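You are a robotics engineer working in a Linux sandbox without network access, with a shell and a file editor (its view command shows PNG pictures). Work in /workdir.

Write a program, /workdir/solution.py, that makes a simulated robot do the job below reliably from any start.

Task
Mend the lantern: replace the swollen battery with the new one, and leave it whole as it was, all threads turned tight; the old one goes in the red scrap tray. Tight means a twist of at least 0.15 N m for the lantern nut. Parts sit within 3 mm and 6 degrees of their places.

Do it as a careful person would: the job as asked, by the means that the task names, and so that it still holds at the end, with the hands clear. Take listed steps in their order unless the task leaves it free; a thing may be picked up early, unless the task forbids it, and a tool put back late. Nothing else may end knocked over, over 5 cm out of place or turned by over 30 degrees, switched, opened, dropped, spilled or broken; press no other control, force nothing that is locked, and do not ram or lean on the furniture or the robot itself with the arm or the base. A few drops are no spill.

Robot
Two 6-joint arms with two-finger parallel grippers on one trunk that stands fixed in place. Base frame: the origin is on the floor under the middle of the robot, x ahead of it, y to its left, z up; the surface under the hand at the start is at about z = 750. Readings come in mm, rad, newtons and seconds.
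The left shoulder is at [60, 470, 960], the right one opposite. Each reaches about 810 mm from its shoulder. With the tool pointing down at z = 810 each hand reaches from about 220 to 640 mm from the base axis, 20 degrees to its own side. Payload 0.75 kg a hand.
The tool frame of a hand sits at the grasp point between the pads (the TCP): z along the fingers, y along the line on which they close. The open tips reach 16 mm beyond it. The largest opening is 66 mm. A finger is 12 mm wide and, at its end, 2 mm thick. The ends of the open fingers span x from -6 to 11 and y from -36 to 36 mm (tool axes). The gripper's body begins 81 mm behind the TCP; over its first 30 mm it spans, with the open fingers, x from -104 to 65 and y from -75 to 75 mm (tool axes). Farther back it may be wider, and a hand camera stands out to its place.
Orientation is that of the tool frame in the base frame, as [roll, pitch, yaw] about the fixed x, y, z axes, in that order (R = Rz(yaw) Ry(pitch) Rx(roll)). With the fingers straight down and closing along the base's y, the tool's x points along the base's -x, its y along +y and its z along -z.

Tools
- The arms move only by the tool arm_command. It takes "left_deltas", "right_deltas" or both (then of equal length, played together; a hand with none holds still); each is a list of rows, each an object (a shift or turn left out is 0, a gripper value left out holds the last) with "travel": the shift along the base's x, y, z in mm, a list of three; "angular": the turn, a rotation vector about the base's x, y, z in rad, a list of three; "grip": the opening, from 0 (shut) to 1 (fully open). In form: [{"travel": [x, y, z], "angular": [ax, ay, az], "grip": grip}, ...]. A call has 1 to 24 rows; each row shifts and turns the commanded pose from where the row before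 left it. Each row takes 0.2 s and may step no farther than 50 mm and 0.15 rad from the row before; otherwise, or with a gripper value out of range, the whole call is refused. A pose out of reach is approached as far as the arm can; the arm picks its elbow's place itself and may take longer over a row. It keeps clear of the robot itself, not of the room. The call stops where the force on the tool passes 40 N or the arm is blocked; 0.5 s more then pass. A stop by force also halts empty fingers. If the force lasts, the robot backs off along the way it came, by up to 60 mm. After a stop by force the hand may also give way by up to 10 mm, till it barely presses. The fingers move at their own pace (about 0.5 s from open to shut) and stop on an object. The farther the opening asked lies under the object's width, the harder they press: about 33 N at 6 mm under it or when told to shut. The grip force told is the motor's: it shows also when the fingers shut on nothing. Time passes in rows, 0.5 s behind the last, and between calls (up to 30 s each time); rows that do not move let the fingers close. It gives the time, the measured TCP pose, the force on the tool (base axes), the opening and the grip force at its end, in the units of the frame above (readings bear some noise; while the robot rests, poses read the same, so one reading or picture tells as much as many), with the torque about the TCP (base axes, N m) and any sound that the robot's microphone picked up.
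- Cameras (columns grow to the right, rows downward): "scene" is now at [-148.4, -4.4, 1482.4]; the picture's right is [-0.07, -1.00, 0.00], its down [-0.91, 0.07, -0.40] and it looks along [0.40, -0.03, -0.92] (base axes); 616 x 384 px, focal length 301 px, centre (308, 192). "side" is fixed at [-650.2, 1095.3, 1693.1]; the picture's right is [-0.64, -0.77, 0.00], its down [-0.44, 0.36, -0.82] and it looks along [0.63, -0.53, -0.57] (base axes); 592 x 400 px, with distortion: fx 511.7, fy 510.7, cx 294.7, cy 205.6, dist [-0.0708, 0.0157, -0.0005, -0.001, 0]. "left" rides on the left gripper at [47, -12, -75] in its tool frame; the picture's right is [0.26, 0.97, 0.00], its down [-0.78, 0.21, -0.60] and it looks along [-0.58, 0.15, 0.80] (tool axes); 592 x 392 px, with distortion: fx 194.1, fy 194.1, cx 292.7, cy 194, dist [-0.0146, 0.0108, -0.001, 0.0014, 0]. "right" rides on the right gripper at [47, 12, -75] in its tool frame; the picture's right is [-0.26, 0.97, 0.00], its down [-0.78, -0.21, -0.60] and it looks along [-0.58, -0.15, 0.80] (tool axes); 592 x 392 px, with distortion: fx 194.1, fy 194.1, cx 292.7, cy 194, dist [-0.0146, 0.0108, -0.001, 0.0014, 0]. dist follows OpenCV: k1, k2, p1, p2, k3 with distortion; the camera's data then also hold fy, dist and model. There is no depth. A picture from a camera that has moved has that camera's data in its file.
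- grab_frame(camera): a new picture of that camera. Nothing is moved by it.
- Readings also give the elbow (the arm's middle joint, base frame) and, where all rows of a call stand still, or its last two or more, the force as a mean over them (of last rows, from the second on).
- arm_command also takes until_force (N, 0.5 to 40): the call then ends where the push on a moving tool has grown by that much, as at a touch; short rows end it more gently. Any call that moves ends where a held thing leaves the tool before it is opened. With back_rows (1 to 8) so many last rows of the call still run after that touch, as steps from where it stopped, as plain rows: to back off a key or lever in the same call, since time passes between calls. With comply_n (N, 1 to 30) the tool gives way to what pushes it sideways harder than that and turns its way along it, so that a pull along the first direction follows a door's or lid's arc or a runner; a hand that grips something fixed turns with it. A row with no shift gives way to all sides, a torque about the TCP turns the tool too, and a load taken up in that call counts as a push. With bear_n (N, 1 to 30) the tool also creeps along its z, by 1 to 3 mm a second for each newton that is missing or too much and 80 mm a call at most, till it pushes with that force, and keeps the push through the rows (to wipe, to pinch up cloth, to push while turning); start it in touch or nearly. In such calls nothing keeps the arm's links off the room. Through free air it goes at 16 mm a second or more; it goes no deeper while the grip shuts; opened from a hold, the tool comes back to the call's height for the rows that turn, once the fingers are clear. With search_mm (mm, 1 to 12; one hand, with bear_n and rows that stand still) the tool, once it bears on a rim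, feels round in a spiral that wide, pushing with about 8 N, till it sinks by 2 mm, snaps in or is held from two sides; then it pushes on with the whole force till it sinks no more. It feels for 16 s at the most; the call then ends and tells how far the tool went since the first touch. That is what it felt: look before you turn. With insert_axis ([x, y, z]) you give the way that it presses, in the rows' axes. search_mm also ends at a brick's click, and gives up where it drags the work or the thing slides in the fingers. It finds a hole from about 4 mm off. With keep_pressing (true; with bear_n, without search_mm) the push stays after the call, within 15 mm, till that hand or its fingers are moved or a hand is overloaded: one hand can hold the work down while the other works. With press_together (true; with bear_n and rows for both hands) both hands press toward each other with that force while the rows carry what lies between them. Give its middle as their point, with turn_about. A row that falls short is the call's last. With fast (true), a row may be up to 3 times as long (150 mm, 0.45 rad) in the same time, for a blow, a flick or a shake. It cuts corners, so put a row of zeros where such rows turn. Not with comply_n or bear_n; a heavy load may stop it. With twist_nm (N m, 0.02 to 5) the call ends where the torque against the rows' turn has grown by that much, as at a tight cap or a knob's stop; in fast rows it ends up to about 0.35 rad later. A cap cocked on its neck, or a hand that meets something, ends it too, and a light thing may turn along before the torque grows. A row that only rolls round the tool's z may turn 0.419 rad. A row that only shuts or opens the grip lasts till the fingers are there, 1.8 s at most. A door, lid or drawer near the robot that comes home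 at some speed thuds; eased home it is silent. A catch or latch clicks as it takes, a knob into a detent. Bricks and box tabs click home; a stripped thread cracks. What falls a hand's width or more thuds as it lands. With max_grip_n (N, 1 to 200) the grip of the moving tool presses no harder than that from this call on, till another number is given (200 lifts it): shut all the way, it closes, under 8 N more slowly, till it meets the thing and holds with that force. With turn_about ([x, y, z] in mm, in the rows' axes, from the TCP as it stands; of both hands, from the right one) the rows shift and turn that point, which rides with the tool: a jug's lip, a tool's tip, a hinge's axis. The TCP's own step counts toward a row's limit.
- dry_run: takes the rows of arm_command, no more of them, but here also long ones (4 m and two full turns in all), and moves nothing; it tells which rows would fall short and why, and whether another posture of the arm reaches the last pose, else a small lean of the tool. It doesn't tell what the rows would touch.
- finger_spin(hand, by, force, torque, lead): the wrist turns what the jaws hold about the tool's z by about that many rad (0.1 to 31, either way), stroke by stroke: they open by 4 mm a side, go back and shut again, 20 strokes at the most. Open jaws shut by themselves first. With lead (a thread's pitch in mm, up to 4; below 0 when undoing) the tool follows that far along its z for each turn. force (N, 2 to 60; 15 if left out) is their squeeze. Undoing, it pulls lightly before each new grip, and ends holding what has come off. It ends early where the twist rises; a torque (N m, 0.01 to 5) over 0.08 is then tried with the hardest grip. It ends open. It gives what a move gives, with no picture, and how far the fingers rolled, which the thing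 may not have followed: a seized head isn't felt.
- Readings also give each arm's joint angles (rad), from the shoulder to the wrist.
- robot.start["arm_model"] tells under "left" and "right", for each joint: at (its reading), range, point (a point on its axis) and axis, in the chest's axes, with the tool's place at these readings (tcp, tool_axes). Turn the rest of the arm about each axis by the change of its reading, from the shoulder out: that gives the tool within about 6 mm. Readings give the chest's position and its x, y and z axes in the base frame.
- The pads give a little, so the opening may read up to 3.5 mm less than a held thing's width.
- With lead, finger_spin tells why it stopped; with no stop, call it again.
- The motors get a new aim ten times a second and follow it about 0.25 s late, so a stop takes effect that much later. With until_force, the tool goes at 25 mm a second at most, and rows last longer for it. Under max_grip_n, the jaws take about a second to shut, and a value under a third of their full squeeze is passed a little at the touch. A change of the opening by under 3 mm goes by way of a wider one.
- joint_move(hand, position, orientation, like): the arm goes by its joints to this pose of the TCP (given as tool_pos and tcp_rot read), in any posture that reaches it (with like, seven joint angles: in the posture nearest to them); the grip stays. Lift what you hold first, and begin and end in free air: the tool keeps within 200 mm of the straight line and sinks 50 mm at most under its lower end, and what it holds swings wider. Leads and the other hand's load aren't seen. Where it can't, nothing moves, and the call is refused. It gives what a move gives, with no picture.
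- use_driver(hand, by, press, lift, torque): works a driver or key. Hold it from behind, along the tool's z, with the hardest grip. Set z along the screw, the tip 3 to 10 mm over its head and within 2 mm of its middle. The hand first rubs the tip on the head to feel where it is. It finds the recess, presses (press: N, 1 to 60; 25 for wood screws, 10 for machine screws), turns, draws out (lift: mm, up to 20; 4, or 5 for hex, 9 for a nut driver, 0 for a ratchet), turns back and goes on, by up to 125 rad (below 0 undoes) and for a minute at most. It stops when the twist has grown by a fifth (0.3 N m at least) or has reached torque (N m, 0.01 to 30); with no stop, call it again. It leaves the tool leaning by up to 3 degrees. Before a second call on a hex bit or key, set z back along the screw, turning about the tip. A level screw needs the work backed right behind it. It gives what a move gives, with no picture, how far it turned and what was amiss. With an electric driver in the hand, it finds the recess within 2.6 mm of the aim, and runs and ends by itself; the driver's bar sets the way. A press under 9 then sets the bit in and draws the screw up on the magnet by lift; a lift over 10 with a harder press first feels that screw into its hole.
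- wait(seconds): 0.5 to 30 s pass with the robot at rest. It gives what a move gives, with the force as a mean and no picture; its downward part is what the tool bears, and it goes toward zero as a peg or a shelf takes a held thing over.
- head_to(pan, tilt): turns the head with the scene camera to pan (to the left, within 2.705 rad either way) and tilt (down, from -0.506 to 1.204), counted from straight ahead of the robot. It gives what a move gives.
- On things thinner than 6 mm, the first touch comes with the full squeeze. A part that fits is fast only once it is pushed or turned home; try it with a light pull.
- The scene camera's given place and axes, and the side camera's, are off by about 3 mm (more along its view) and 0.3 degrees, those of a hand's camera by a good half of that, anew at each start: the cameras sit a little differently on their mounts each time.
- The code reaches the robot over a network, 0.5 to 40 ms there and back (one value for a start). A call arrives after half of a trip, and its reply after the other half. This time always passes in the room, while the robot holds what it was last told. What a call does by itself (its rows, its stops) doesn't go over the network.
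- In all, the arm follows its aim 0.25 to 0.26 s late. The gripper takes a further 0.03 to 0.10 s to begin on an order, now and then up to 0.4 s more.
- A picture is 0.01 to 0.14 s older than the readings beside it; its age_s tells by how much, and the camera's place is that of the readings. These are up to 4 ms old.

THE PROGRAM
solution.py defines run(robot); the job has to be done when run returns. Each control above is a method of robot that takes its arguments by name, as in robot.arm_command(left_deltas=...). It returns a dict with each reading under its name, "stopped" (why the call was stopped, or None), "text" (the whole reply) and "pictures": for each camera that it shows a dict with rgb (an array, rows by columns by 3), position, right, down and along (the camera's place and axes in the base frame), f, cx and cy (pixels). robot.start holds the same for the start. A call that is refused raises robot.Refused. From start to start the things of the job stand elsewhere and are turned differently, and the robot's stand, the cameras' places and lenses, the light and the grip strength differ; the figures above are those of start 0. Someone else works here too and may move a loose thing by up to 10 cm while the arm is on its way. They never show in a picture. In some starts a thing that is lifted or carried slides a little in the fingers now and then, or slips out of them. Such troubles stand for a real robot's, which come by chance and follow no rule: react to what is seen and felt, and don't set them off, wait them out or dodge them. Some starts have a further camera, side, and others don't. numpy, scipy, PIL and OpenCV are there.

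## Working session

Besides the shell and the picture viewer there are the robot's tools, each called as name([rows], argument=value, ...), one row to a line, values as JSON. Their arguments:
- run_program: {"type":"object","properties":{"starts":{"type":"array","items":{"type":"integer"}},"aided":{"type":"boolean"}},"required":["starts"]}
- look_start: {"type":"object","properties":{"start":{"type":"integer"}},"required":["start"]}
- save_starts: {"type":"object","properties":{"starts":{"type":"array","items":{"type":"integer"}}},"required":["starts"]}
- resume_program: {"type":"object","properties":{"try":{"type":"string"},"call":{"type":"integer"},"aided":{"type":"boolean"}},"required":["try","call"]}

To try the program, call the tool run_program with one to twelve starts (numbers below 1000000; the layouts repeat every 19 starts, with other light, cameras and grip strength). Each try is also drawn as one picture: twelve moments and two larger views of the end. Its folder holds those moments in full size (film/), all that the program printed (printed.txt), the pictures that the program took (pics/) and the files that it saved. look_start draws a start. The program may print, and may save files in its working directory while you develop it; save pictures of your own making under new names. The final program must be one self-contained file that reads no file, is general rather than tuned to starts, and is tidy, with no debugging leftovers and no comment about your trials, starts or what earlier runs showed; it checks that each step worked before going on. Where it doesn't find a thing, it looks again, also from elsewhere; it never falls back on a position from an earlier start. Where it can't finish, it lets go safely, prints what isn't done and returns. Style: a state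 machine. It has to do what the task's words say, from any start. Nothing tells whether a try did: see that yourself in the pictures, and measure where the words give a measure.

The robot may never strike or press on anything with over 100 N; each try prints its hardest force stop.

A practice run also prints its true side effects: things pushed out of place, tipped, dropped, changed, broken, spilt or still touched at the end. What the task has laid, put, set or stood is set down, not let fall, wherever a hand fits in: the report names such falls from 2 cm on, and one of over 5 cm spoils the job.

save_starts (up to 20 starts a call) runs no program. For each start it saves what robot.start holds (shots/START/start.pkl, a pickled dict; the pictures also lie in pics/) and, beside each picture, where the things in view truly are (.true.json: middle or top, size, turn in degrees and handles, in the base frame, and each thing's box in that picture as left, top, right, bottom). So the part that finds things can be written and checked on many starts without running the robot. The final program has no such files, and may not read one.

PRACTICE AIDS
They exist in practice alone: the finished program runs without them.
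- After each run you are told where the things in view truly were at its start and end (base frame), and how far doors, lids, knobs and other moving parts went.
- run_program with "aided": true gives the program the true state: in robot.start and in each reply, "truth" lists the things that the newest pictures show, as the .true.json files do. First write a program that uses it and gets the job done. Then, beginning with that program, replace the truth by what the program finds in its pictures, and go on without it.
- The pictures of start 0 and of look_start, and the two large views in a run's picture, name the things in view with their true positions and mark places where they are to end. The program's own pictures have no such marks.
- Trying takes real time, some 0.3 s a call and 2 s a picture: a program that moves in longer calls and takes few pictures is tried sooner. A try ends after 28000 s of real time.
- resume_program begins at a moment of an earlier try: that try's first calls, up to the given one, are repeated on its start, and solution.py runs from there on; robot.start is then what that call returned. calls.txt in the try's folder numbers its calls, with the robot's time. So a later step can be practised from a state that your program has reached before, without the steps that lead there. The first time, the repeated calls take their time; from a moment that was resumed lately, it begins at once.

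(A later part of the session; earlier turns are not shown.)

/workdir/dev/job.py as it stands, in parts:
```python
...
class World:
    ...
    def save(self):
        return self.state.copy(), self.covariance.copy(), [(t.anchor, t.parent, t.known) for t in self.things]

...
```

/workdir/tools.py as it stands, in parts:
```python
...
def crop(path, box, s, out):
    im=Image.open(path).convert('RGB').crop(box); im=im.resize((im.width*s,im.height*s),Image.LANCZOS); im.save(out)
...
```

View /workdir/runs/037_start403/film.png

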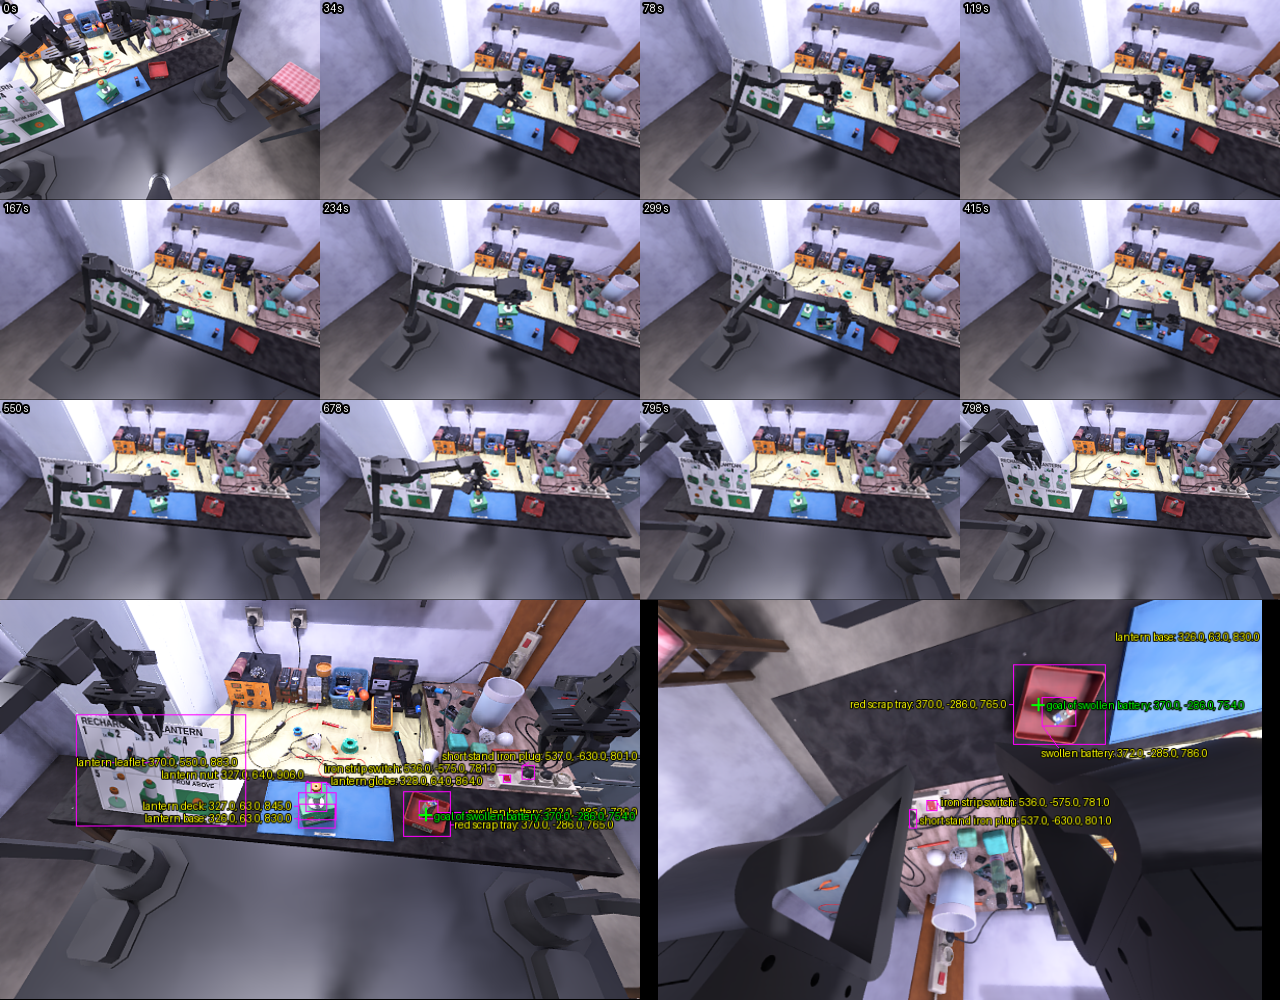

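```bash
cd /workdir/runs; ls 037_start403 037_start403/film; for d in 037_*; do echo "$d: $(cat $d/printed.txt | tr '\n' '|')"; done; tail -5 037_start403/calls.txt; cat ../dev/events.py | head -30
```

```text
037_start403:
calls.txt
film
film.png
pics
printed.txt
solution.py

037_start403/film:
00_0s.png
01_34s.png
02_78s.png
03_119s.png
04_167s.png
05_234s.png
06_299s.png
07_415s.png
08_550s.png
09_678s.png
10_795s.png
11_798s.png
037_start399: The nut is on by 6.3 turns and tight with 0.32 N m.|The lantern is mended.|
037_start401: The nut is on by 6.3 turns and tight with 0.26 N m.|The lantern is mended.|
037_start403: fit_new_battery: the new battery slid in the fingers|The nut is on by 6.3 turns and tight with 0.24 N m.|The lantern is mended.|
037_start405: The nut is on by 6.4 turns and tight with 0.31 N m.|The lantern is mended.|
037_start406: The nut is on by 6.3 turns and tight with 0.31 N m.|The lantern is mended.|
037_start408: The nut is on by 6.3 turns and tight with 0.34 N m.|The lantern is mended.|
037_start409: The nut is on by 6.3 turns and tight with 0.29 N m.|The lantern is mended.|
037_start410: The nut is on by 6.3 turns and tight with 0.27 N m.|The lantern is mended.|
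037_start411: The nut is on by 6.3 turns and tight with 0.27 N m.|The lantern is mended.|
037_start412: The nut is on by 6.3 turns and tight with 0.23 N m.|The lantern is mended.|
037_start413: The nut is on by 6.3 turns and tight with 0.26 N m.|The lantern is mended.|
037_start414: The nut is on by 6.4 turns and tight with 0.41 N m.|The lantern is mended.|
595 796.2 s joint_move
596 797.2 s head_to
597 797.2 s grab_frame
598 798.3 s head_to
599 798.3 s grab_frame
"""jumps of things that no hand was near"""
import sys
from vw import *
np.set_printoptions(linewidth=200,suppress=True,precision=0)
for run in sys.argv[1:]:
    last={}; tools=[]; print(run)
    for v in views(run):
        if v['tool'] is not None: tools.append((v['n'],v['tool'][:3,3]))
        for n,t in v['truth'].items():
            c=t.get('centre',t.get('top'))
            if c is None: continue
            c=np.array(c)
            if n in last and np.linalg.norm(c-last[n][1])>6:
                near=min([np.linalg.norm(p-q) for k,p in tools if k>=last[n][0] for q in (c,last[n][1])],default=999)
                if near>62 and not (n in('lantern base','lantern deck','lantern globe','swollen battery','new battery') and np.linalg.norm(c-last[n][1])<20 and near<170): print('  ',last[n][0],'->',v['n'],n,last[n][1],c-last[n][1],'near',round(near),'tilt',t.get('tilt'))
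            last[n]=(v['n'],c)
```

```bash
cd /workdir; python - <<'E'
import glob
from PIL import Image, ImageDraw
ds=sorted(glob.glob('runs/037_*'))
W,H=330,150
out=Image.new('RGB',(W*4*1,H*3*1)); out=Image.new('RGB',(3*520,4*240))
for k,d in enumerate(ds):
    f=sorted(glob.glob(d+'/pics/*scene*.png'))[-1]
    im=Image.open(f).convert('RGB').crop((170,150,470,288)).resize((520,240),Image.LANCZOS)
    ImageDraw.Draw(im).text((4,4),d[-3:],fill='yellow')
    out.paste(im,(k%3*520,k//3*240))
out.save('v/ends037.png')
E
```

```text
(no output)
```

View /workdir/v/ends037.png

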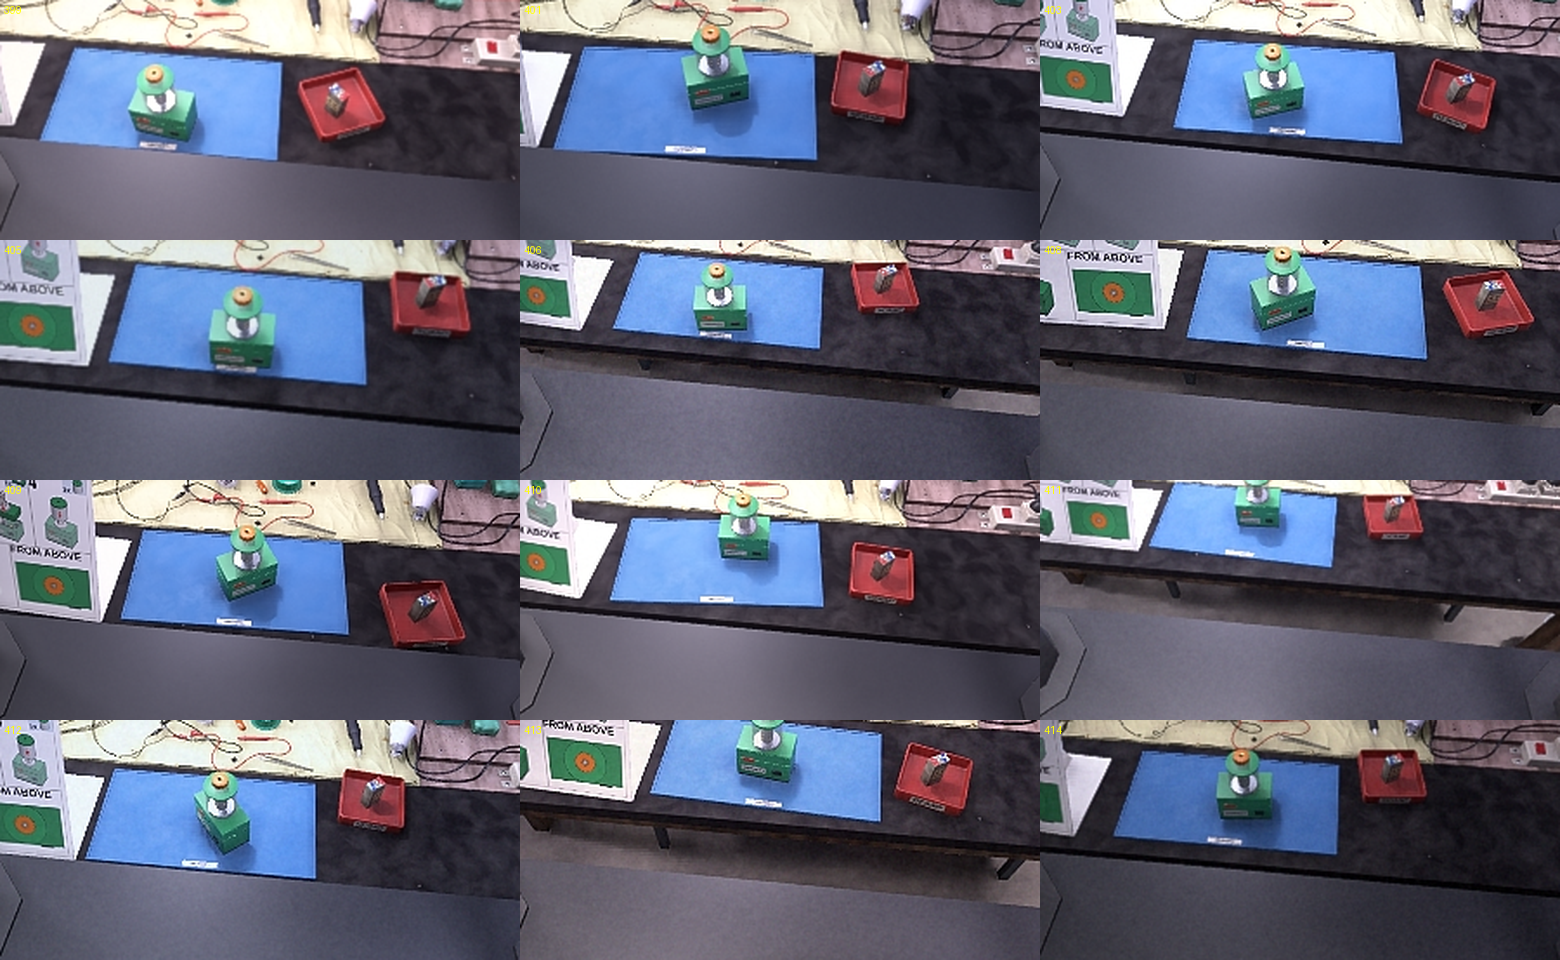

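run_program(starts=[400,402,404,407,415,416,417,517,622,733,845,956])

```text
start 400: the program ran to its end; ended at 746 s after 556 calls; force stops 0; side effects: none; picture: runs/038_start400/film.png
truly, at the start (base frame, mm): lantern base middle [310.0, 65.0, 830.0], turned -45.0 degrees; new battery middle [395.0, 108.0, 788.0], turned 89.0 degrees; lantern deck middle [310.0, 66.0, 845.0], turned -45.0 degrees; lantern globe middle [310.0, 66.0, 864.0], turned -45.0 degrees; lantern nut middle [310.0, 66.0, 906.0], turned -45.0 degrees; red scrap tray inside top [365.0, -304.0, 754.0], turned -86.0 degrees; tweezers middle [479.0, -78.0, 755.0], turned 76.0 degrees; tweezer leaf middle [481.0, -91.0, 754.0], turned to -0.0 degrees (shut 0.0, open 4.0); blue repair board middle [326.0, 54.0, 754.0], turned -87.0 degrees; red probe lead middle [505.0, 12.0, 753.0]; red test probe middle [544.0, -4.0, 755.0], turned 97.0 degrees; red scrap tray middle [365.0, -304.0, 765.0], turned -86.0 degrees; thread seal tape spool middle [611.0, -30.0, 763.0], turned -90.0 degrees; amber screwdriver middle [614.0, 43.0, 757.0], turned -151.0 degrees; bridge rectifier middle [612.0, -90.0, 752.0], turned -98.0 degrees; desoldering pump middle [606.0, -225.0, 763.0], turned -173.0 degrees
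truly, at the end (base frame, mm): lantern base middle [302.0, 73.0, 830.0], turned -46.0 degrees; new battery middle [285.0, 92.0, 793.0], turned -46.0 degrees; lantern deck middle [304.0, 74.0, 845.0], turned -46.0 degrees; lantern globe middle [303.0, 73.0, 864.0], turned -47.0 degrees; lantern nut middle [303.0, 73.0, 906.0], turned 168.0 degrees; swollen battery middle [374.0, -303.0, 786.0], turned 26.0 degrees; red scrap tray inside top [365.0, -304.0, 754.0], turned -86.0 degrees; lantern leaflet middle [318.0, 501.0, 883.0], turned -92.0 degrees; red scrap tray middle [365.0, -304.0, 765.0], turned -86.0 degrees; black crocodile clip middle [473.0, 461.0, 754.0], turned 176.0 degrees; iron strip switch middle [486.0, -575.0, 781.0], turned to -12.0 degrees (shut -12.0, open 12.0); short stand iron plug middle [487.0, -630.0, 801.0], turned 90.0 degrees; green hook clip middle [489.0, 505.0, 753.0], turned 99.0 degrees; yellow hook clip middle [501.0, 507.0, 753.0], turned 96.0 degrees; red hook clip middle [515.0, 496.0, 753.0], turned 103.0 degrees; usb lead socket middle [527.0, 524.0, 754.0], turned 95.0 degrees
truly, parts that move: tweezer leaf turns from 0 (shut) to 4 (open) degrees: -0 at the start, -0 to -0 on the way, -0 at the end; iron strip switch turns from -12 (shut) to 12 (open) degrees: -12 at the start, -12 to -12 on the way, -12 at the end; pump release button slides from 0 (shut) to 3 (open) mm: -0 at the start, -0 to -0 on the way, -0 at the end
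The nut is on by 6.3 turns and tight with 0.28 N m.
The lantern is mended.

start 402: the program ran to its end; ended at 815 s after 616 calls; force stops 0; side effects: none; picture: runs/038_start402/film.png
truly, at the start (base frame, mm): lantern base middle [495.0, 166.0, 830.0], turned -85.0 degrees; new battery middle [512.0, 54.0, 788.0], turned -35.0 degrees; lantern deck middle [496.0, 166.0, 845.0], turned -85.0 degrees; lantern globe middle [496.0, 166.0, 864.0], turned -85.0 degrees; lantern nut middle [496.0, 166.0, 906.0], turned -85.0 degrees; red scrap tray inside top [464.0, -284.0, 754.0], turned -66.0 degrees; blue repair board middle [452.0, 48.0, 754.0], turned -90.0 degrees; lantern leaflet middle [449.0, 533.0, 883.0], turned -89.0 degrees; red scrap tray middle [464.0, -284.0, 765.0], turned -66.0 degrees; tweezers middle [629.0, -78.0, 755.0], turned 76.0 degrees; tweezer leaf middle [631.0, -91.0, 754.0], turned to -0.0 degrees (shut 0.0, open 4.0)
truly, at the end (base frame, mm): lantern base middle [491.0, 168.0, 830.0], turned -85.0 degrees; new battery middle [490.0, 194.0, 793.0], turned -85.0 degrees; lantern deck middle [493.0, 168.0, 845.0], turned -85.0 degrees; lantern globe middle [493.0, 168.0, 864.0], turned -86.0 degrees; lantern nut middle [492.0, 168.0, 906.0], turned 57.0 degrees; swollen battery middle [466.0, -282.0, 786.0], turned 25.0 degrees; red scrap tray inside top [464.0, -284.0, 754.0], turned -66.0 degrees; lantern leaflet middle [449.0, 533.0, 883.0], turned -89.0 degrees; red scrap tray middle [464.0, -284.0, 765.0], turned -66.0 degrees
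truly, parts that move: tweezer leaf turns from 0 (shut) to 4 (open) degrees: -0 at the start, -0 to -0 on the way, -0 at the end; iron strip switch turns from -12 (shut) to 12 (open) degrees: -12 at the start, -12 to -12 on the way, -12 at the end; pump release button slides from 0 (shut) to 3 (open) mm: -0 at the start, -0 to -0 on the way, -0 at the end
The nut is on by 6.4 turns and tight with 0.25 N m.
The lantern is mended.

start 404: the program ran to its end; ended at 720 s after 526 calls; force stops 0; side effects: none; picture: runs/038_start404/film.png
truly, at the start (base frame, mm): lantern base middle [302.0, 188.0, 830.0], turned -40.0 degrees; new battery middle [385.0, 80.0, 788.0], turned 71.0 degrees; lantern deck middle [303.0, 188.0, 845.0], turned -40.0 degrees; lantern globe middle [303.0, 188.0, 864.0], turned -40.0 degrees; lantern nut middle [303.0, 188.0, 906.0], turned -40.0 degrees; red scrap tray inside top [325.0, -214.0, 754.0], turned -62.0 degrees; blue repair board middle [321.0, 101.0, 754.0], turned -93.0 degrees; tweezers middle [479.0, -28.0, 755.0], turned 76.0 degrees; tweezer leaf middle [481.0, -41.0, 754.0], turned to -0.0 degrees (shut 0.0, open 4.0); red scrap tray middle [325.0, -214.0, 765.0], turned -62.0 degrees; driver chip middle [483.0, 80.0, 751.0], turned -50.0 degrees; red probe lead middle [505.0, 62.0, 753.0]; red test probe middle [544.0, 46.0, 755.0], turned 97.0 degrees; lantern leaflet middle [328.0, 583.0, 883.0], turned -92.0 degrees; amber screwdriver middle [614.0, 93.0, 757.0], turned -151.0 degrees; thread seal tape spool middle [611.0, 20.0, 763.0], turned -90.0 degrees
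truly, at the end (base frame, mm): lantern base middle [292.0, 191.0, 830.0], turned -52.0 degrees; new battery middle [277.0, 212.0, 793.0], turned -52.0 degrees; lantern deck middle [293.0, 192.0, 845.0], turned -52.0 degrees; lantern globe middle [293.0, 192.0, 864.0], turned -53.0 degrees; lantern nut middle [293.0, 192.0, 906.0], turned 114.0 degrees; swollen battery middle [328.0, -213.0, 786.0], turned 51.0 degrees; red scrap tray inside top [326.0, -214.0, 754.0], turned -62.0 degrees; lantern leaflet middle [328.0, 583.0, 883.0], turned -92.0 degrees; short stand iron plug middle [487.0, -580.0, 801.0], turned 90.0 degrees; iron strip switch middle [486.0, -525.0, 781.0], turned to -12.0 degrees (shut -12.0, open 12.0); black crocodile clip middle [473.0, 511.0, 754.0], turned 176.0 degrees; red scrap tray middle [326.0, -214.0, 765.0], turned -62.0 degrees; spring stand iron plug middle [487.0, -640.0, 801.0], turned 90.0 degrees; green hook clip middle [489.0, 555.0, 753.0], turned 99.0 degrees; yellow hook clip middle [501.0, 557.0, 753.0], turned 96.0 degrees; red hook clip middle [515.0, 546.0, 753.0], turned 103.0 degrees
truly, parts that move: tweezer leaf turns from 0 (shut) to 4 (open) degrees: -0 at the start, -0 to -0 on the way, -0 at the end; iron strip switch turns from -12 (shut) to 12 (open) degrees: -12 at the start, -12 to -12 on the way, -12 at the end; pump release button slides from 0 (shut) to 3 (open) mm: -0 at the start, -0 to -0 on the way, -0 at the end
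The nut is on by 6.4 turns and tight with 0.26 N m.
The lantern is mended.

start 407: the program ran to its end; ended at 1060 s after 773 calls; force stops 0; side effects: none; picture: runs/038_start407/film.png
truly, at the start (base frame, mm): lantern base middle [366.0, 276.0, 830.0], turned -72.0 degrees; new battery middle [402.0, -22.0, 788.0], turned 50.0 degrees; lantern deck middle [367.0, 276.0, 845.0], turned -72.0 degrees; lantern globe middle [367.0, 276.0, 864.0], turned -72.0 degrees; lantern nut middle [367.0, 276.0, 906.0], turned -72.0 degrees; red scrap tray inside top [292.0, -165.0, 754.0], turned -102.0 degrees; red scrap tray middle [292.0, -165.0, 765.0], turned -102.0 degrees; blue repair board middle [329.0, 154.0, 754.0], turned -87.0 degrees; lantern leaflet middle [314.0, 631.0, 883.0], turned -86.0 degrees; tweezers middle [479.0, 22.0, 755.0], turned 76.0 degrees; tweezer leaf middle [481.0, 9.0, 754.0], turned to -0.0 degrees (shut 0.0, open 4.0); driver chip middle [483.0, 130.0, 751.0], turned -50.0 degrees; red probe lead middle [505.0, 112.0, 753.0]; red test probe middle [544.0, 96.0, 755.0], turned 97.0 degrees; thread seal tape spool middle [611.0, 70.0, 763.0], turned -90.0 degrees; desoldering pump middle [606.0, -125.0, 763.0], turned -173.0 degrees
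truly, at the end (base frame, mm): lantern base middle [362.0, 276.0, 830.0], turned -79.0 degrees; new battery middle [359.0, 301.0, 793.0], turned -79.0 degrees; lantern deck middle [363.0, 275.0, 845.0], turned -79.0 degrees; lantern globe middle [364.0, 276.0, 864.0], turned -78.0 degrees; lantern nut middle [363.0, 276.0, 906.0], turned 96.0 degrees; swollen battery middle [295.0, -162.0, 786.0], turned -125.0 degrees; red scrap tray inside top [293.0, -164.0, 754.0], turned -102.0 degrees; lantern leaflet middle [314.0, 631.0, 883.0], turned -86.0 degrees; short stand iron plug middle [487.0, -530.0, 801.0], turned 90.0 degrees; iron strip switch middle [486.0, -475.0, 781.0], turned to -12.0 degrees (shut -12.0, open 12.0); spring stand iron plug middle [487.0, -590.0, 801.0], turned 90.0 degrees; red scrap tray middle [293.0, -164.0, 765.0], turned -102.0 degrees; black tester clip middle [546.0, 310.0, 755.0], turned -56.0 degrees; green hook clip lead middle [571.0, 450.0, 752.0]; blue repair board middle [329.0, 154.0, 754.0], turned -87.0 degrees; yellow hook clip lead middle [575.0, 453.0, 752.0]
truly, parts that move: tweezer leaf turns from 0 (shut) to 4 (open) degrees: -0 at the start, -0 to -0 on the way, -0 at the end; iron strip switch turns from -12 (shut) to 12 (open) degrees: -12 at the start, -12 to -12 on the way, -12 at the end; pump release button slides from 0 (shut) to 3 (open) mm: -0 at the start, -0 to -0 on the way, -0 at the end
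remove_deck: the left arm did not get there: stopped in row 16 (left hand): the held thing left the tool; the commanded pose is now the measured one
fit_new_battery: the new battery has left the fingers
fit_deck: the lantern deck slid in the fingers
fit_deck: the lantern deck slid in the fingers
fit_deck: the place for the lantern deck is no longer free
The nut is on by 6.3 turns and tight with 0.30 N m.
The lantern is mended.

start 415: the program ran to its end; ended at 839 s after 590 calls; force stops 0; side effects: none; picture: runs/038_start415/film.png
truly, at the start (base frame, mm): lantern base middle [312.0, 57.0, 830.0], turned -117.0 degrees; new battery middle [356.0, -103.0, 788.0], turned -79.0 degrees; lantern deck middle [313.0, 57.0, 845.0], turned -117.0 degrees; lantern globe middle [313.0, 57.0, 864.0], turned -117.0 degrees; lantern nut middle [313.0, 57.0, 906.0], turned -117.0 degrees; red scrap tray inside top [334.0, -334.0, 754.0], turned -69.0 degrees; red scrap tray middle [334.0, -334.0, 765.0], turned -69.0 degrees; tweezers middle [479.0, -128.0, 755.0], turned 76.0 degrees; blue repair board middle [317.0, -2.0, 754.0], turned -89.0 degrees; tweezer leaf middle [481.0, -141.0, 754.0], turned to -0.0 degrees (shut 0.0, open 4.0); red probe lead middle [505.0, -38.0, 753.0]; red test probe middle [544.0, -54.0, 755.0], turned 97.0 degrees; desoldering pump middle [606.0, -275.0, 763.0], turned -173.0 degrees; empty bulb housing middle [550.0, -372.0, 769.0], turned 71.0 degrees; bridge rectifier middle [612.0, -140.0, 752.0], turned -98.0 degrees; thread seal tape spool middle [611.0, -80.0, 763.0], turned -90.0 degrees
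truly, at the end (base frame, mm): lantern base middle [307.0, 62.0, 830.0], turned -121.0 degrees; new battery middle [321.0, 85.0, 793.0], turned -121.0 degrees; lantern deck middle [308.0, 62.0, 845.0], turned -121.0 degrees; lantern globe middle [308.0, 62.0, 864.0], turned -122.0 degrees; lantern nut middle [308.0, 62.0, 906.0], turned 118.0 degrees; swollen battery middle [337.0, -334.0, 786.0], turned 65.0 degrees; red scrap tray inside top [334.0, -334.0, 754.0], turned -69.0 degrees; lantern leaflet middle [318.0, 452.0, 883.0], turned -89.0 degrees; red scrap tray middle [334.0, -334.0, 765.0], turned -69.0 degrees; black crocodile clip middle [473.0, 411.0, 754.0], turned 176.0 degrees; green hook clip middle [489.0, 455.0, 753.0], turned 99.0 degrees; yellow hook clip middle [501.0, 457.0, 753.0], turned 96.0 degrees; bulb diffuser middle [495.0, 562.0, 768.0], turned -90.0 degrees; red hook clip middle [515.0, 446.0, 753.0], turned 103.0 degrees; usb lead socket middle [527.0, 474.0, 754.0], turned 95.0 degrees; iron strip switch middle [486.0, -625.0, 781.0], turned to -12.0 degrees (shut -12.0, open 12.0)
truly, parts that move: tweezer leaf turns from 0 (shut) to 4 (open) degrees: -0 at the start, -0 to -0 on the way, -0 at the end; iron strip switch turns from -12 (shut) to 12 (open) degrees: -12 at the start, -12 to -12 on the way, -12 at the end; pump release button slides from 0 (shut) to 3 (open) mm: -0 at the start, -0 to -0 on the way, -0 at the end; bulb test switch turns from -12 (shut) to 12 (open) degrees: -12 at the start, -12 to -12 on the way, -12 at the end
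fit_new_battery: the right arm did not get there: stopped in row 5 (right hand): the held thing left the tool; the commanded pose is now the measured one
The nut is on by 6.3 turns and tight with 0.28 N m.
The lantern is mended.

start 416: the program ran to its end; ended at 771 s after 552 calls; force stops 0; side effects: none; picture: runs/038_start416/film.png
truly, at the start (base frame, mm): lantern base middle [341.0, 246.0, 830.0], turned -112.0 degrees; new battery middle [367.0, 24.0, 789.0], turned -15.0 degrees; lantern deck middle [342.0, 245.0, 845.0], turned -112.0 degrees; lantern globe middle [342.0, 245.0, 864.0], turned -112.0 degrees; lantern nut middle [342.0, 245.0, 906.0], turned -112.0 degrees; red scrap tray inside top [385.0, -130.0, 754.0], turned -98.0 degrees; red scrap tray middle [385.0, -130.0, 765.0], turned -98.0 degrees; lantern leaflet middle [351.0, 653.0, 883.0], turned -92.0 degrees; blue repair board middle [353.0, 210.0, 754.0], turned -90.0 degrees; tweezers middle [529.0, 72.0, 755.0], turned 76.0 degrees; tweezer leaf middle [532.0, 59.0, 754.0], turned to -0.0 degrees (shut 0.0, open 4.0); red probe lead middle [555.0, 162.0, 753.0]; red test probe middle [594.0, 146.0, 755.0], turned 97.0 degrees; empty bulb housing middle [600.0, -172.0, 769.0], turned 71.0 degrees
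truly, at the end (base frame, mm): lantern base middle [334.0, 246.0, 830.0], turned -119.0 degrees; new battery middle [348.0, 268.0, 793.0], turned -119.0 degrees; lantern deck middle [334.0, 246.0, 845.0], turned -119.0 degrees; lantern globe middle [334.0, 247.0, 864.0], turned -119.0 degrees; lantern nut middle [335.0, 246.0, 906.0], turned 114.0 degrees; swollen battery middle [387.0, -128.0, 786.0], turned -143.0 degrees; red scrap tray inside top [386.0, -129.0, 754.0], turned -98.0 degrees; lantern leaflet middle [351.0, 653.0, 883.0], turned -92.0 degrees; short stand iron plug middle [537.0, -480.0, 801.0], turned 90.0 degrees; spring stand iron plug middle [537.0, -540.0, 801.0], turned 90.0 degrees; iron strip switch middle [536.0, -425.0, 781.0], turned to -12.0 degrees (shut -12.0, open 12.0); blue repair board middle [353.0, 209.0, 754.0], turned -90.0 degrees
truly, parts that move: tweezer leaf turns from 0 (shut) to 4 (open) degrees: -0 at the start, -0 to -0 on the way, -0 at the end; iron strip switch turns from -12 (shut) to 12 (open) degrees: -12 at the start, -12 to -12 on the way, -12 at the end
fit_deck: the lantern deck is not where it was
The nut is on by 6.3 turns and tight with 0.30 N m.
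The lantern is mended.

start 417: the program ran to its end; ended at 758 s after 564 calls; force stops 0; side effects: none; picture: runs/038_start417/film.png
truly, at the start (base frame, mm): lantern base middle [297.0, 112.0, 830.0], turned -113.0 degrees; new battery middle [318.0, 221.0, 788.0], turned 108.0 degrees; lantern deck middle [298.0, 111.0, 845.0], turned -113.0 degrees; lantern globe middle [298.0, 111.0, 864.0], turned -113.0 degrees; lantern nut middle [298.0, 111.0, 906.0], turned -113.0 degrees; red scrap tray inside top [403.0, -157.0, 754.0], turned -86.0 degrees; red scrap tray middle [403.0, -157.0, 765.0], turned -86.0 degrees; tweezers middle [479.0, 22.0, 755.0], turned 76.0 degrees; tweezer leaf middle [481.0, 9.0, 754.0], turned to -0.0 degrees (shut 0.0, open 4.0); blue repair board middle [322.0, 154.0, 754.0], turned -88.0 degrees; red probe lead middle [505.0, 112.0, 753.0]; empty bulb housing middle [550.0, -222.0, 769.0], turned 71.0 degrees; red test probe middle [544.0, 96.0, 755.0], turned 97.0 degrees; desoldering pump middle [606.0, -125.0, 763.0], turned -173.0 degrees; lantern leaflet middle [317.0, 598.0, 883.0], turned -91.0 degrees; red tester clip middle [534.0, 252.0, 755.0], turned -98.0 degrees
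truly, at the end (base frame, mm): lantern base middle [289.0, 116.0, 830.0], turned -115.0 degrees; new battery middle [301.0, 139.0, 793.0], turned -116.0 degrees; lantern deck middle [289.0, 116.0, 845.0], turned -116.0 degrees; lantern globe middle [289.0, 116.0, 864.0], turned -115.0 degrees; lantern nut middle [289.0, 115.0, 906.0], turned 114.0 degrees; swollen battery middle [404.0, -156.0, 786.0], turned -131.0 degrees; red scrap tray inside top [403.0, -157.0, 754.0], turned -86.0 degrees; lantern leaflet middle [317.0, 598.0, 883.0], turned -91.0 degrees; short stand iron plug middle [487.0, -530.0, 801.0], turned 90.0 degrees; iron strip switch middle [486.0, -475.0, 781.0], turned to -12.0 degrees (shut -12.0, open 12.0); spring stand iron plug middle [487.0, -590.0, 801.0], turned 90.0 degrees; black crocodile clip middle [473.0, 561.0, 754.0], turned 176.0 degrees; green hook clip middle [489.0, 605.0, 753.0], turned 99.0 degrees; yellow hook clip middle [501.0, 607.0, 753.0], turned 96.0 degrees; red hook clip middle [515.0, 596.0, 753.0], turned 103.0 degrees; black tester clip middle [546.0, 309.0, 755.0], turned -56.0 degrees
truly, parts that move: tweezer leaf turns from 0 (shut) to 4 (open) degrees: -0 at the start, -0 to -0 on the way, -0 at the end; iron strip switch turns from -12 (shut) to 12 (open) degrees: -12 at the start, -12 to -12 on the way, -12 at the end; pump plunger slides from 0 (shut) to 40 (open) mm: -0 at the start, -0 to -0 on the way, -0 at the end
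The nut is on by 6.3 turns and tight with 0.33 N m.
The lantern is mended.

start 517: the program ran to its end; ended at 770 s after 554 calls; force stops 0; side effects: none; picture: runs/038_start517/film.png
truly, at the start (base frame, mm): lantern base middle [330.0, 60.0, 830.0], turned -65.0 degrees; new battery middle [335.0, -122.0, 788.0], turned 84.0 degrees; lantern deck middle [331.0, 60.0, 845.0], turned -65.0 degrees; lantern globe middle [331.0, 60.0, 864.0], turned -65.0 degrees; lantern nut middle [331.0, 60.0, 906.0], turned -65.0 degrees; red scrap tray inside top [370.0, -286.0, 754.0], turned -109.0 degrees; blue repair board middle [360.0, 34.0, 754.0], turned -88.0 degrees; red scrap tray middle [370.0, -286.0, 765.0], turned -109.0 degrees; tweezers middle [529.0, -78.0, 755.0], turned 76.0 degrees; tweezer leaf middle [531.0, -91.0, 754.0], turned to -0.0 degrees (shut 0.0, open 4.0); driver chip middle [533.0, 30.0, 751.0], turned -50.0 degrees; red tester clip middle [584.0, 152.0, 755.0], turned -98.0 degrees; red probe lead middle [555.0, 12.0, 753.0]; red probe plug middle [595.0, 124.0, 754.0], turned -98.0 degrees; black probe lead middle [596.0, 119.0, 754.0]; black tester clip middle [596.0, 210.0, 755.0], turned -56.0 degrees
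truly, at the end (base frame, mm): lantern base middle [323.0, 64.0, 830.0], turned -70.0 degrees; new battery middle [316.0, 89.0, 793.0], turned -70.0 degrees; lantern deck middle [325.0, 65.0, 845.0], turned -70.0 degrees; lantern globe middle [325.0, 64.0, 864.0], turned -70.0 degrees; lantern nut middle [324.0, 65.0, 906.0], turned 141.0 degrees; swollen battery middle [372.0, -285.0, 786.0], turned -154.0 degrees; red scrap tray inside top [370.0, -286.0, 754.0], turned -109.0 degrees; lantern leaflet middle [370.0, 550.0, 883.0], turned -92.0 degrees; red scrap tray middle [370.0, -286.0, 765.0], turned -109.0 degrees; black crocodile clip middle [523.0, 461.0, 754.0], turned 176.0 degrees; iron strip switch middle [536.0, -575.0, 781.0], turned to -12.0 degrees (shut -12.0, open 12.0); short stand iron plug middle [537.0, -630.0, 801.0], turned 90.0 degrees; green hook clip middle [539.0, 505.0, 753.0], turned 99.0 degrees; yellow hook clip middle [551.0, 507.0, 753.0], turned 96.0 degrees; red hook clip middle [565.0, 496.0, 753.0], turned 103.0 degrees
truly, parts that move: tweezer leaf turns from 0 (shut) to 4 (open) degrees: -0 at the start, -0 to -0 on the way, -0 at the end; iron strip switch turns from -12 (shut) to 12 (open) degrees: -12 at the start, -12 to -12 on the way, -12 at the end; pump release button slides from 0 (shut) to 3 (open) mm: -0 at the start, -0 to -0 on the way, -0 at the end
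The nut is on by 6.3 turns and tight with 0.32 N m.
The lantern is mended.

start 622: the program ran to its end; ended at 841 s after 669 calls; force stops 0; side effects: none; picture: runs/038_start622/film.png
truly, at the start (base frame, mm): lantern base middle [457.0, 59.0, 830.0], turned -99.0 degrees; new battery middle [462.0, -61.0, 788.0], turned 97.0 degrees; lantern deck middle [458.0, 59.0, 845.0], turned -99.0 degrees; lantern globe middle [458.0, 59.0, 864.0], turned -99.0 degrees; lantern nut middle [458.0, 59.0, 906.0], turned -99.0 degrees; red scrap tray inside top [448.0, -250.0, 754.0], turned -106.0 degrees; red scrap tray middle [448.0, -250.0, 765.0], turned -106.0 degrees; blue repair board middle [463.0, 55.0, 754.0], turned -93.0 degrees; tweezers middle [629.0, -78.0, 755.0], turned 76.0 degrees; tweezer leaf middle [631.0, -91.0, 754.0], turned to -0.0 degrees (shut 0.0, open 4.0); lantern leaflet middle [456.0, 505.0, 883.0], turned -93.0 degrees; driver chip middle [633.0, 30.0, 751.0], turned -50.0 degrees
truly, at the end (base frame, mm): lantern base middle [449.0, 61.0, 830.0], turned -99.0 degrees; new battery middle [454.0, 87.0, 793.0], turned -99.0 degrees; lantern deck middle [450.0, 61.0, 845.0], turned -99.0 degrees; lantern globe middle [450.0, 61.0, 864.0], turned -99.0 degrees; lantern nut middle [450.0, 61.0, 906.0], turned 39.0 degrees; swollen battery middle [448.0, -249.0, 786.0], turned 29.0 degrees; red scrap tray inside top [448.0, -249.0, 754.0], turned -106.0 degrees; lantern leaflet middle [456.0, 505.0, 883.0], turned -93.0 degrees; red scrap tray middle [448.0, -249.0, 765.0], turned -106.0 degrees
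truly, parts that move: tweezer leaf turns from 0 (shut) to 4 (open) degrees: -0 at the start, -0 to -0 on the way, -0 at the end
The nut is on by 6.3 turns and tight with 0.33 N m.
The lantern is mended.

start 733: the program ran to its end; ended at 870 s after 638 calls; force stops 0; side effects: none; picture: runs/038_start733/film.png
truly, at the start (base frame, mm): lantern base middle [406.0, 86.0, 830.0], turned -83.0 degrees; new battery middle [304.0, 155.0, 788.0], turned -103.0 degrees; lantern deck middle [407.0, 87.0, 845.0], turned -83.0 degrees; lantern globe middle [407.0, 87.0, 864.0], turned -83.0 degrees; lantern nut middle [407.0, 87.0, 906.0], turned -83.0 degrees; red scrap tray inside top [358.0, -193.0, 754.0], turned -95.0 degrees; red scrap tray middle [358.0, -193.0, 765.0], turned -95.0 degrees; blue repair board middle [366.0, 139.0, 754.0], turned -86.0 degrees; tweezers middle [529.0, 22.0, 755.0], turned 76.0 degrees; tweezer leaf middle [531.0, 9.0, 754.0], turned to -0.0 degrees (shut 0.0, open 4.0); driver chip middle [533.0, 130.0, 751.0], turned -50.0 degrees; red probe lead middle [555.0, 112.0, 753.0]; red test probe middle [594.0, 96.0, 755.0], turned 97.0 degrees
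truly, at the end (base frame, mm): lantern base middle [408.0, 86.0, 830.0], turned -89.0 degrees; new battery middle [408.0, 112.0, 793.0], turned -89.0 degrees; lantern deck middle [409.0, 85.0, 845.0], turned 91.0 degrees; lantern globe middle [409.0, 85.0, 864.0], turned -89.0 degrees; lantern nut middle [409.0, 86.0, 906.0], turned 109.0 degrees; swollen battery middle [362.0, -189.0, 786.0], turned -139.0 degrees; red scrap tray inside top [359.0, -193.0, 754.0], turned -95.0 degrees; lantern leaflet middle [363.0, 606.0, 883.0], turned -95.0 degrees; short stand iron plug middle [537.0, -530.0, 801.0], turned 90.0 degrees; iron strip switch middle [536.0, -475.0, 781.0], turned to -12.0 degrees (shut -12.0, open 12.0); spring stand iron plug middle [537.0, -590.0, 801.0], turned 90.0 degrees; red scrap tray middle [359.0, -193.0, 765.0], turned -95.0 degrees; black crocodile clip middle [523.0, 561.0, 754.0], turned 176.0 degrees
truly, parts that move: tweezer leaf turns from 0 (shut) to 4 (open) degrees: -0 at the start, -0 to -0 on the way, -0 at the end; iron strip switch turns from -12 (shut) to 12 (open) degrees: -12 at the start, -12 to -12 on the way, -12 at the end; pump release button slides from 0 (shut) to 3 (open) mm: -0 at the start, -0 to -0 on the way, -0 at the end
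scrap_old_battery: the swollen battery has left the fingers
fit_deck: the left arm did not get there: stopped in row 8 (left hand): the held thing left the tool; the commanded pose is now the measured one
The nut is on by 6.3 turns and tight with 0.28 N m.
The lantern is mended.

start 845: the program ran to its end; ended at 637 s after 441 calls; force stops 0; side effects: none; picture: runs/038_start845/film.png
truly, at the start (base frame, mm): lantern base middle [402.0, 46.0, 830.0], turned -56.0 degrees; new battery middle [368.0, -116.0, 788.0], turned 0.0 degrees; lantern deck middle [403.0, 46.0, 845.0], turned -56.0 degrees; lantern globe middle [403.0, 46.0, 864.0], turned -56.0 degrees; lantern nut middle [403.0, 46.0, 906.0], turned -56.0 degrees; red scrap tray inside top [443.0, -321.0, 754.0], turned -74.0 degrees; blue repair board middle [425.0, 4.0, 754.0], turned -90.0 degrees; driver chip middle [583.0, -20.0, 751.0], turned -50.0 degrees; red scrap tray middle [443.0, -321.0, 765.0], turned -74.0 degrees; red probe lead middle [605.0, -38.0, 753.0]; red tester clip middle [634.0, 102.0, 755.0], turned -98.0 degrees; red probe plug middle [645.0, 74.0, 754.0], turned -98.0 degrees; black probe lead middle [646.0, 69.0, 754.0]; black tester clip middle [646.0, 160.0, 755.0], turned -56.0 degrees; tweezers middle [579.0, -128.0, 755.0], turned 76.0 degrees; tweezer leaf middle [581.0, -141.0, 754.0], turned to -0.0 degrees (shut 0.0, open 4.0)
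truly, at the end (base frame, mm): lantern base middle [397.0, 50.0, 830.0], turned -56.0 degrees; new battery middle [384.0, 72.0, 793.0], turned -56.0 degrees; lantern deck middle [389.0, 164.0, 795.0], turned 0.0 degrees; lantern globe middle [437.0, -57.0, 790.0], turned -45.0 degrees; lantern nut middle [496.0, 103.0, 764.0], turned 129.0 degrees; swollen battery middle [447.0, -320.0, 786.0], turned -164.0 degrees; red scrap tray inside top [443.0, -321.0, 754.0], turned -74.0 degrees; lantern leaflet middle [428.0, 474.0, 883.0], turned -88.0 degrees; red scrap tray middle [443.0, -321.0, 765.0], turned -74.0 degrees; black crocodile clip middle [573.0, 411.0, 754.0], turned 176.0 degrees
truly, parts that move: tweezer leaf turns from 0 (shut) to 4 (open) degrees: -0 at the start, -0 to -0 on the way, -0 at the end; pump release button slides from 0 (shut) to 3 (open) mm: -0 at the start, -0 to -0 on the way, -0 at the end; iron strip switch turns from -12 (shut) to 12 (open) degrees: -12 at the start, -12 to -12 on the way, -12 at the end
fit_deck: the lantern deck is not where it was
fit_deck: no arm can bring the lantern deck to a free spot
fit_deck: no arm can bring the lantern deck to a free spot
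fit_deck: no arm can bring the lantern deck to a free spot
fit_deck: no arm can bring the lantern deck to a free spot
fit_deck: no arm can bring the lantern deck to a free spot
fit_deck: no arm can bring the lantern deck to a free spot
fit_deck: no arm can bring the lantern deck to a free spot
Not done: fit deck, and all that follows it.

start 956: the program ran to its end; ended at 775 s after 609 calls; force stops 0; side effects: none; picture: runs/038_start956/film.png
truly, at the start (base frame, mm): lantern base middle [335.0, 29.0, 830.0], turned -81.0 degrees; new battery middle [458.0, 102.0, 788.0], turned -54.0 degrees; lantern deck middle [336.0, 30.0, 845.0], turned -81.0 degrees; lantern globe middle [336.0, 30.0, 864.0], turned -81.0 degrees; lantern nut middle [336.0, 30.0, 906.0], turned -81.0 degrees; red scrap tray inside top [442.0, -274.0, 754.0], turned -91.0 degrees; blue repair board middle [380.0, 50.0, 754.0], turned -90.0 degrees; red scrap tray middle [442.0, -274.0, 765.0], turned -91.0 degrees; tweezers middle [529.0, -78.0, 755.0], turned 76.0 degrees; tweezer leaf middle [531.0, -91.0, 754.0], turned to -0.0 degrees (shut 0.0, open 4.0); driver chip middle [533.0, 30.0, 751.0], turned -50.0 degrees; red tester clip middle [584.0, 152.0, 755.0], turned -98.0 degrees; lantern leaflet middle [359.0, 506.0, 883.0], turned -89.0 degrees; black tester clip middle [596.0, 209.0, 755.0], turned -56.0 degrees; red probe plug middle [595.0, 124.0, 754.0], turned -98.0 degrees; red probe lead middle [555.0, 12.0, 753.0]
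truly, at the end (base frame, mm): lantern base middle [327.0, 43.0, 830.0], turned -84.0 degrees; new battery middle [325.0, 70.0, 793.0], turned -84.0 degrees; lantern deck middle [328.0, 43.0, 845.0], turned -84.0 degrees; lantern globe middle [328.0, 43.0, 864.0], turned -86.0 degrees; lantern nut middle [328.0, 43.0, 906.0], turned 116.0 degrees; swollen battery middle [446.0, -273.0, 786.0], turned -159.0 degrees; red scrap tray inside top [443.0, -274.0, 754.0], turned -91.0 degrees; lantern leaflet middle [359.0, 506.0, 883.0], turned -89.0 degrees; red scrap tray middle [443.0, -274.0, 765.0], turned -91.0 degrees; black crocodile clip middle [523.0, 461.0, 754.0], turned 176.0 degrees; iron strip switch middle [536.0, -575.0, 781.0], turned to -12.0 degrees (shut -12.0, open 12.0); short stand iron plug middle [537.0, -630.0, 801.0], turned 90.0 degrees; green hook clip middle [539.0, 505.0, 753.0], turned 99.0 degrees; yellow hook clip middle [551.0, 507.0, 753.0], turned 96.0 degrees; red hook clip middle [565.0, 496.0, 753.0], turned 103.0 degrees
truly, parts that move: tweezer leaf turns from 0 (shut) to 4 (open) degrees: -0 at the start, -0 to -0 on the way, -0 at the end; iron strip switch turns from -12 (shut) to 12 (open) degrees: -12 at the start, -12 to -12 on the way, -12 at the end; pump release button slides from 0 (shut) to 3 (open) mm: -0 at the start, -0 to -0 on the way, -0 at the end
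The nut is on by 6.3 turns and tight with 0.29 N m.
The lantern is mended.
```

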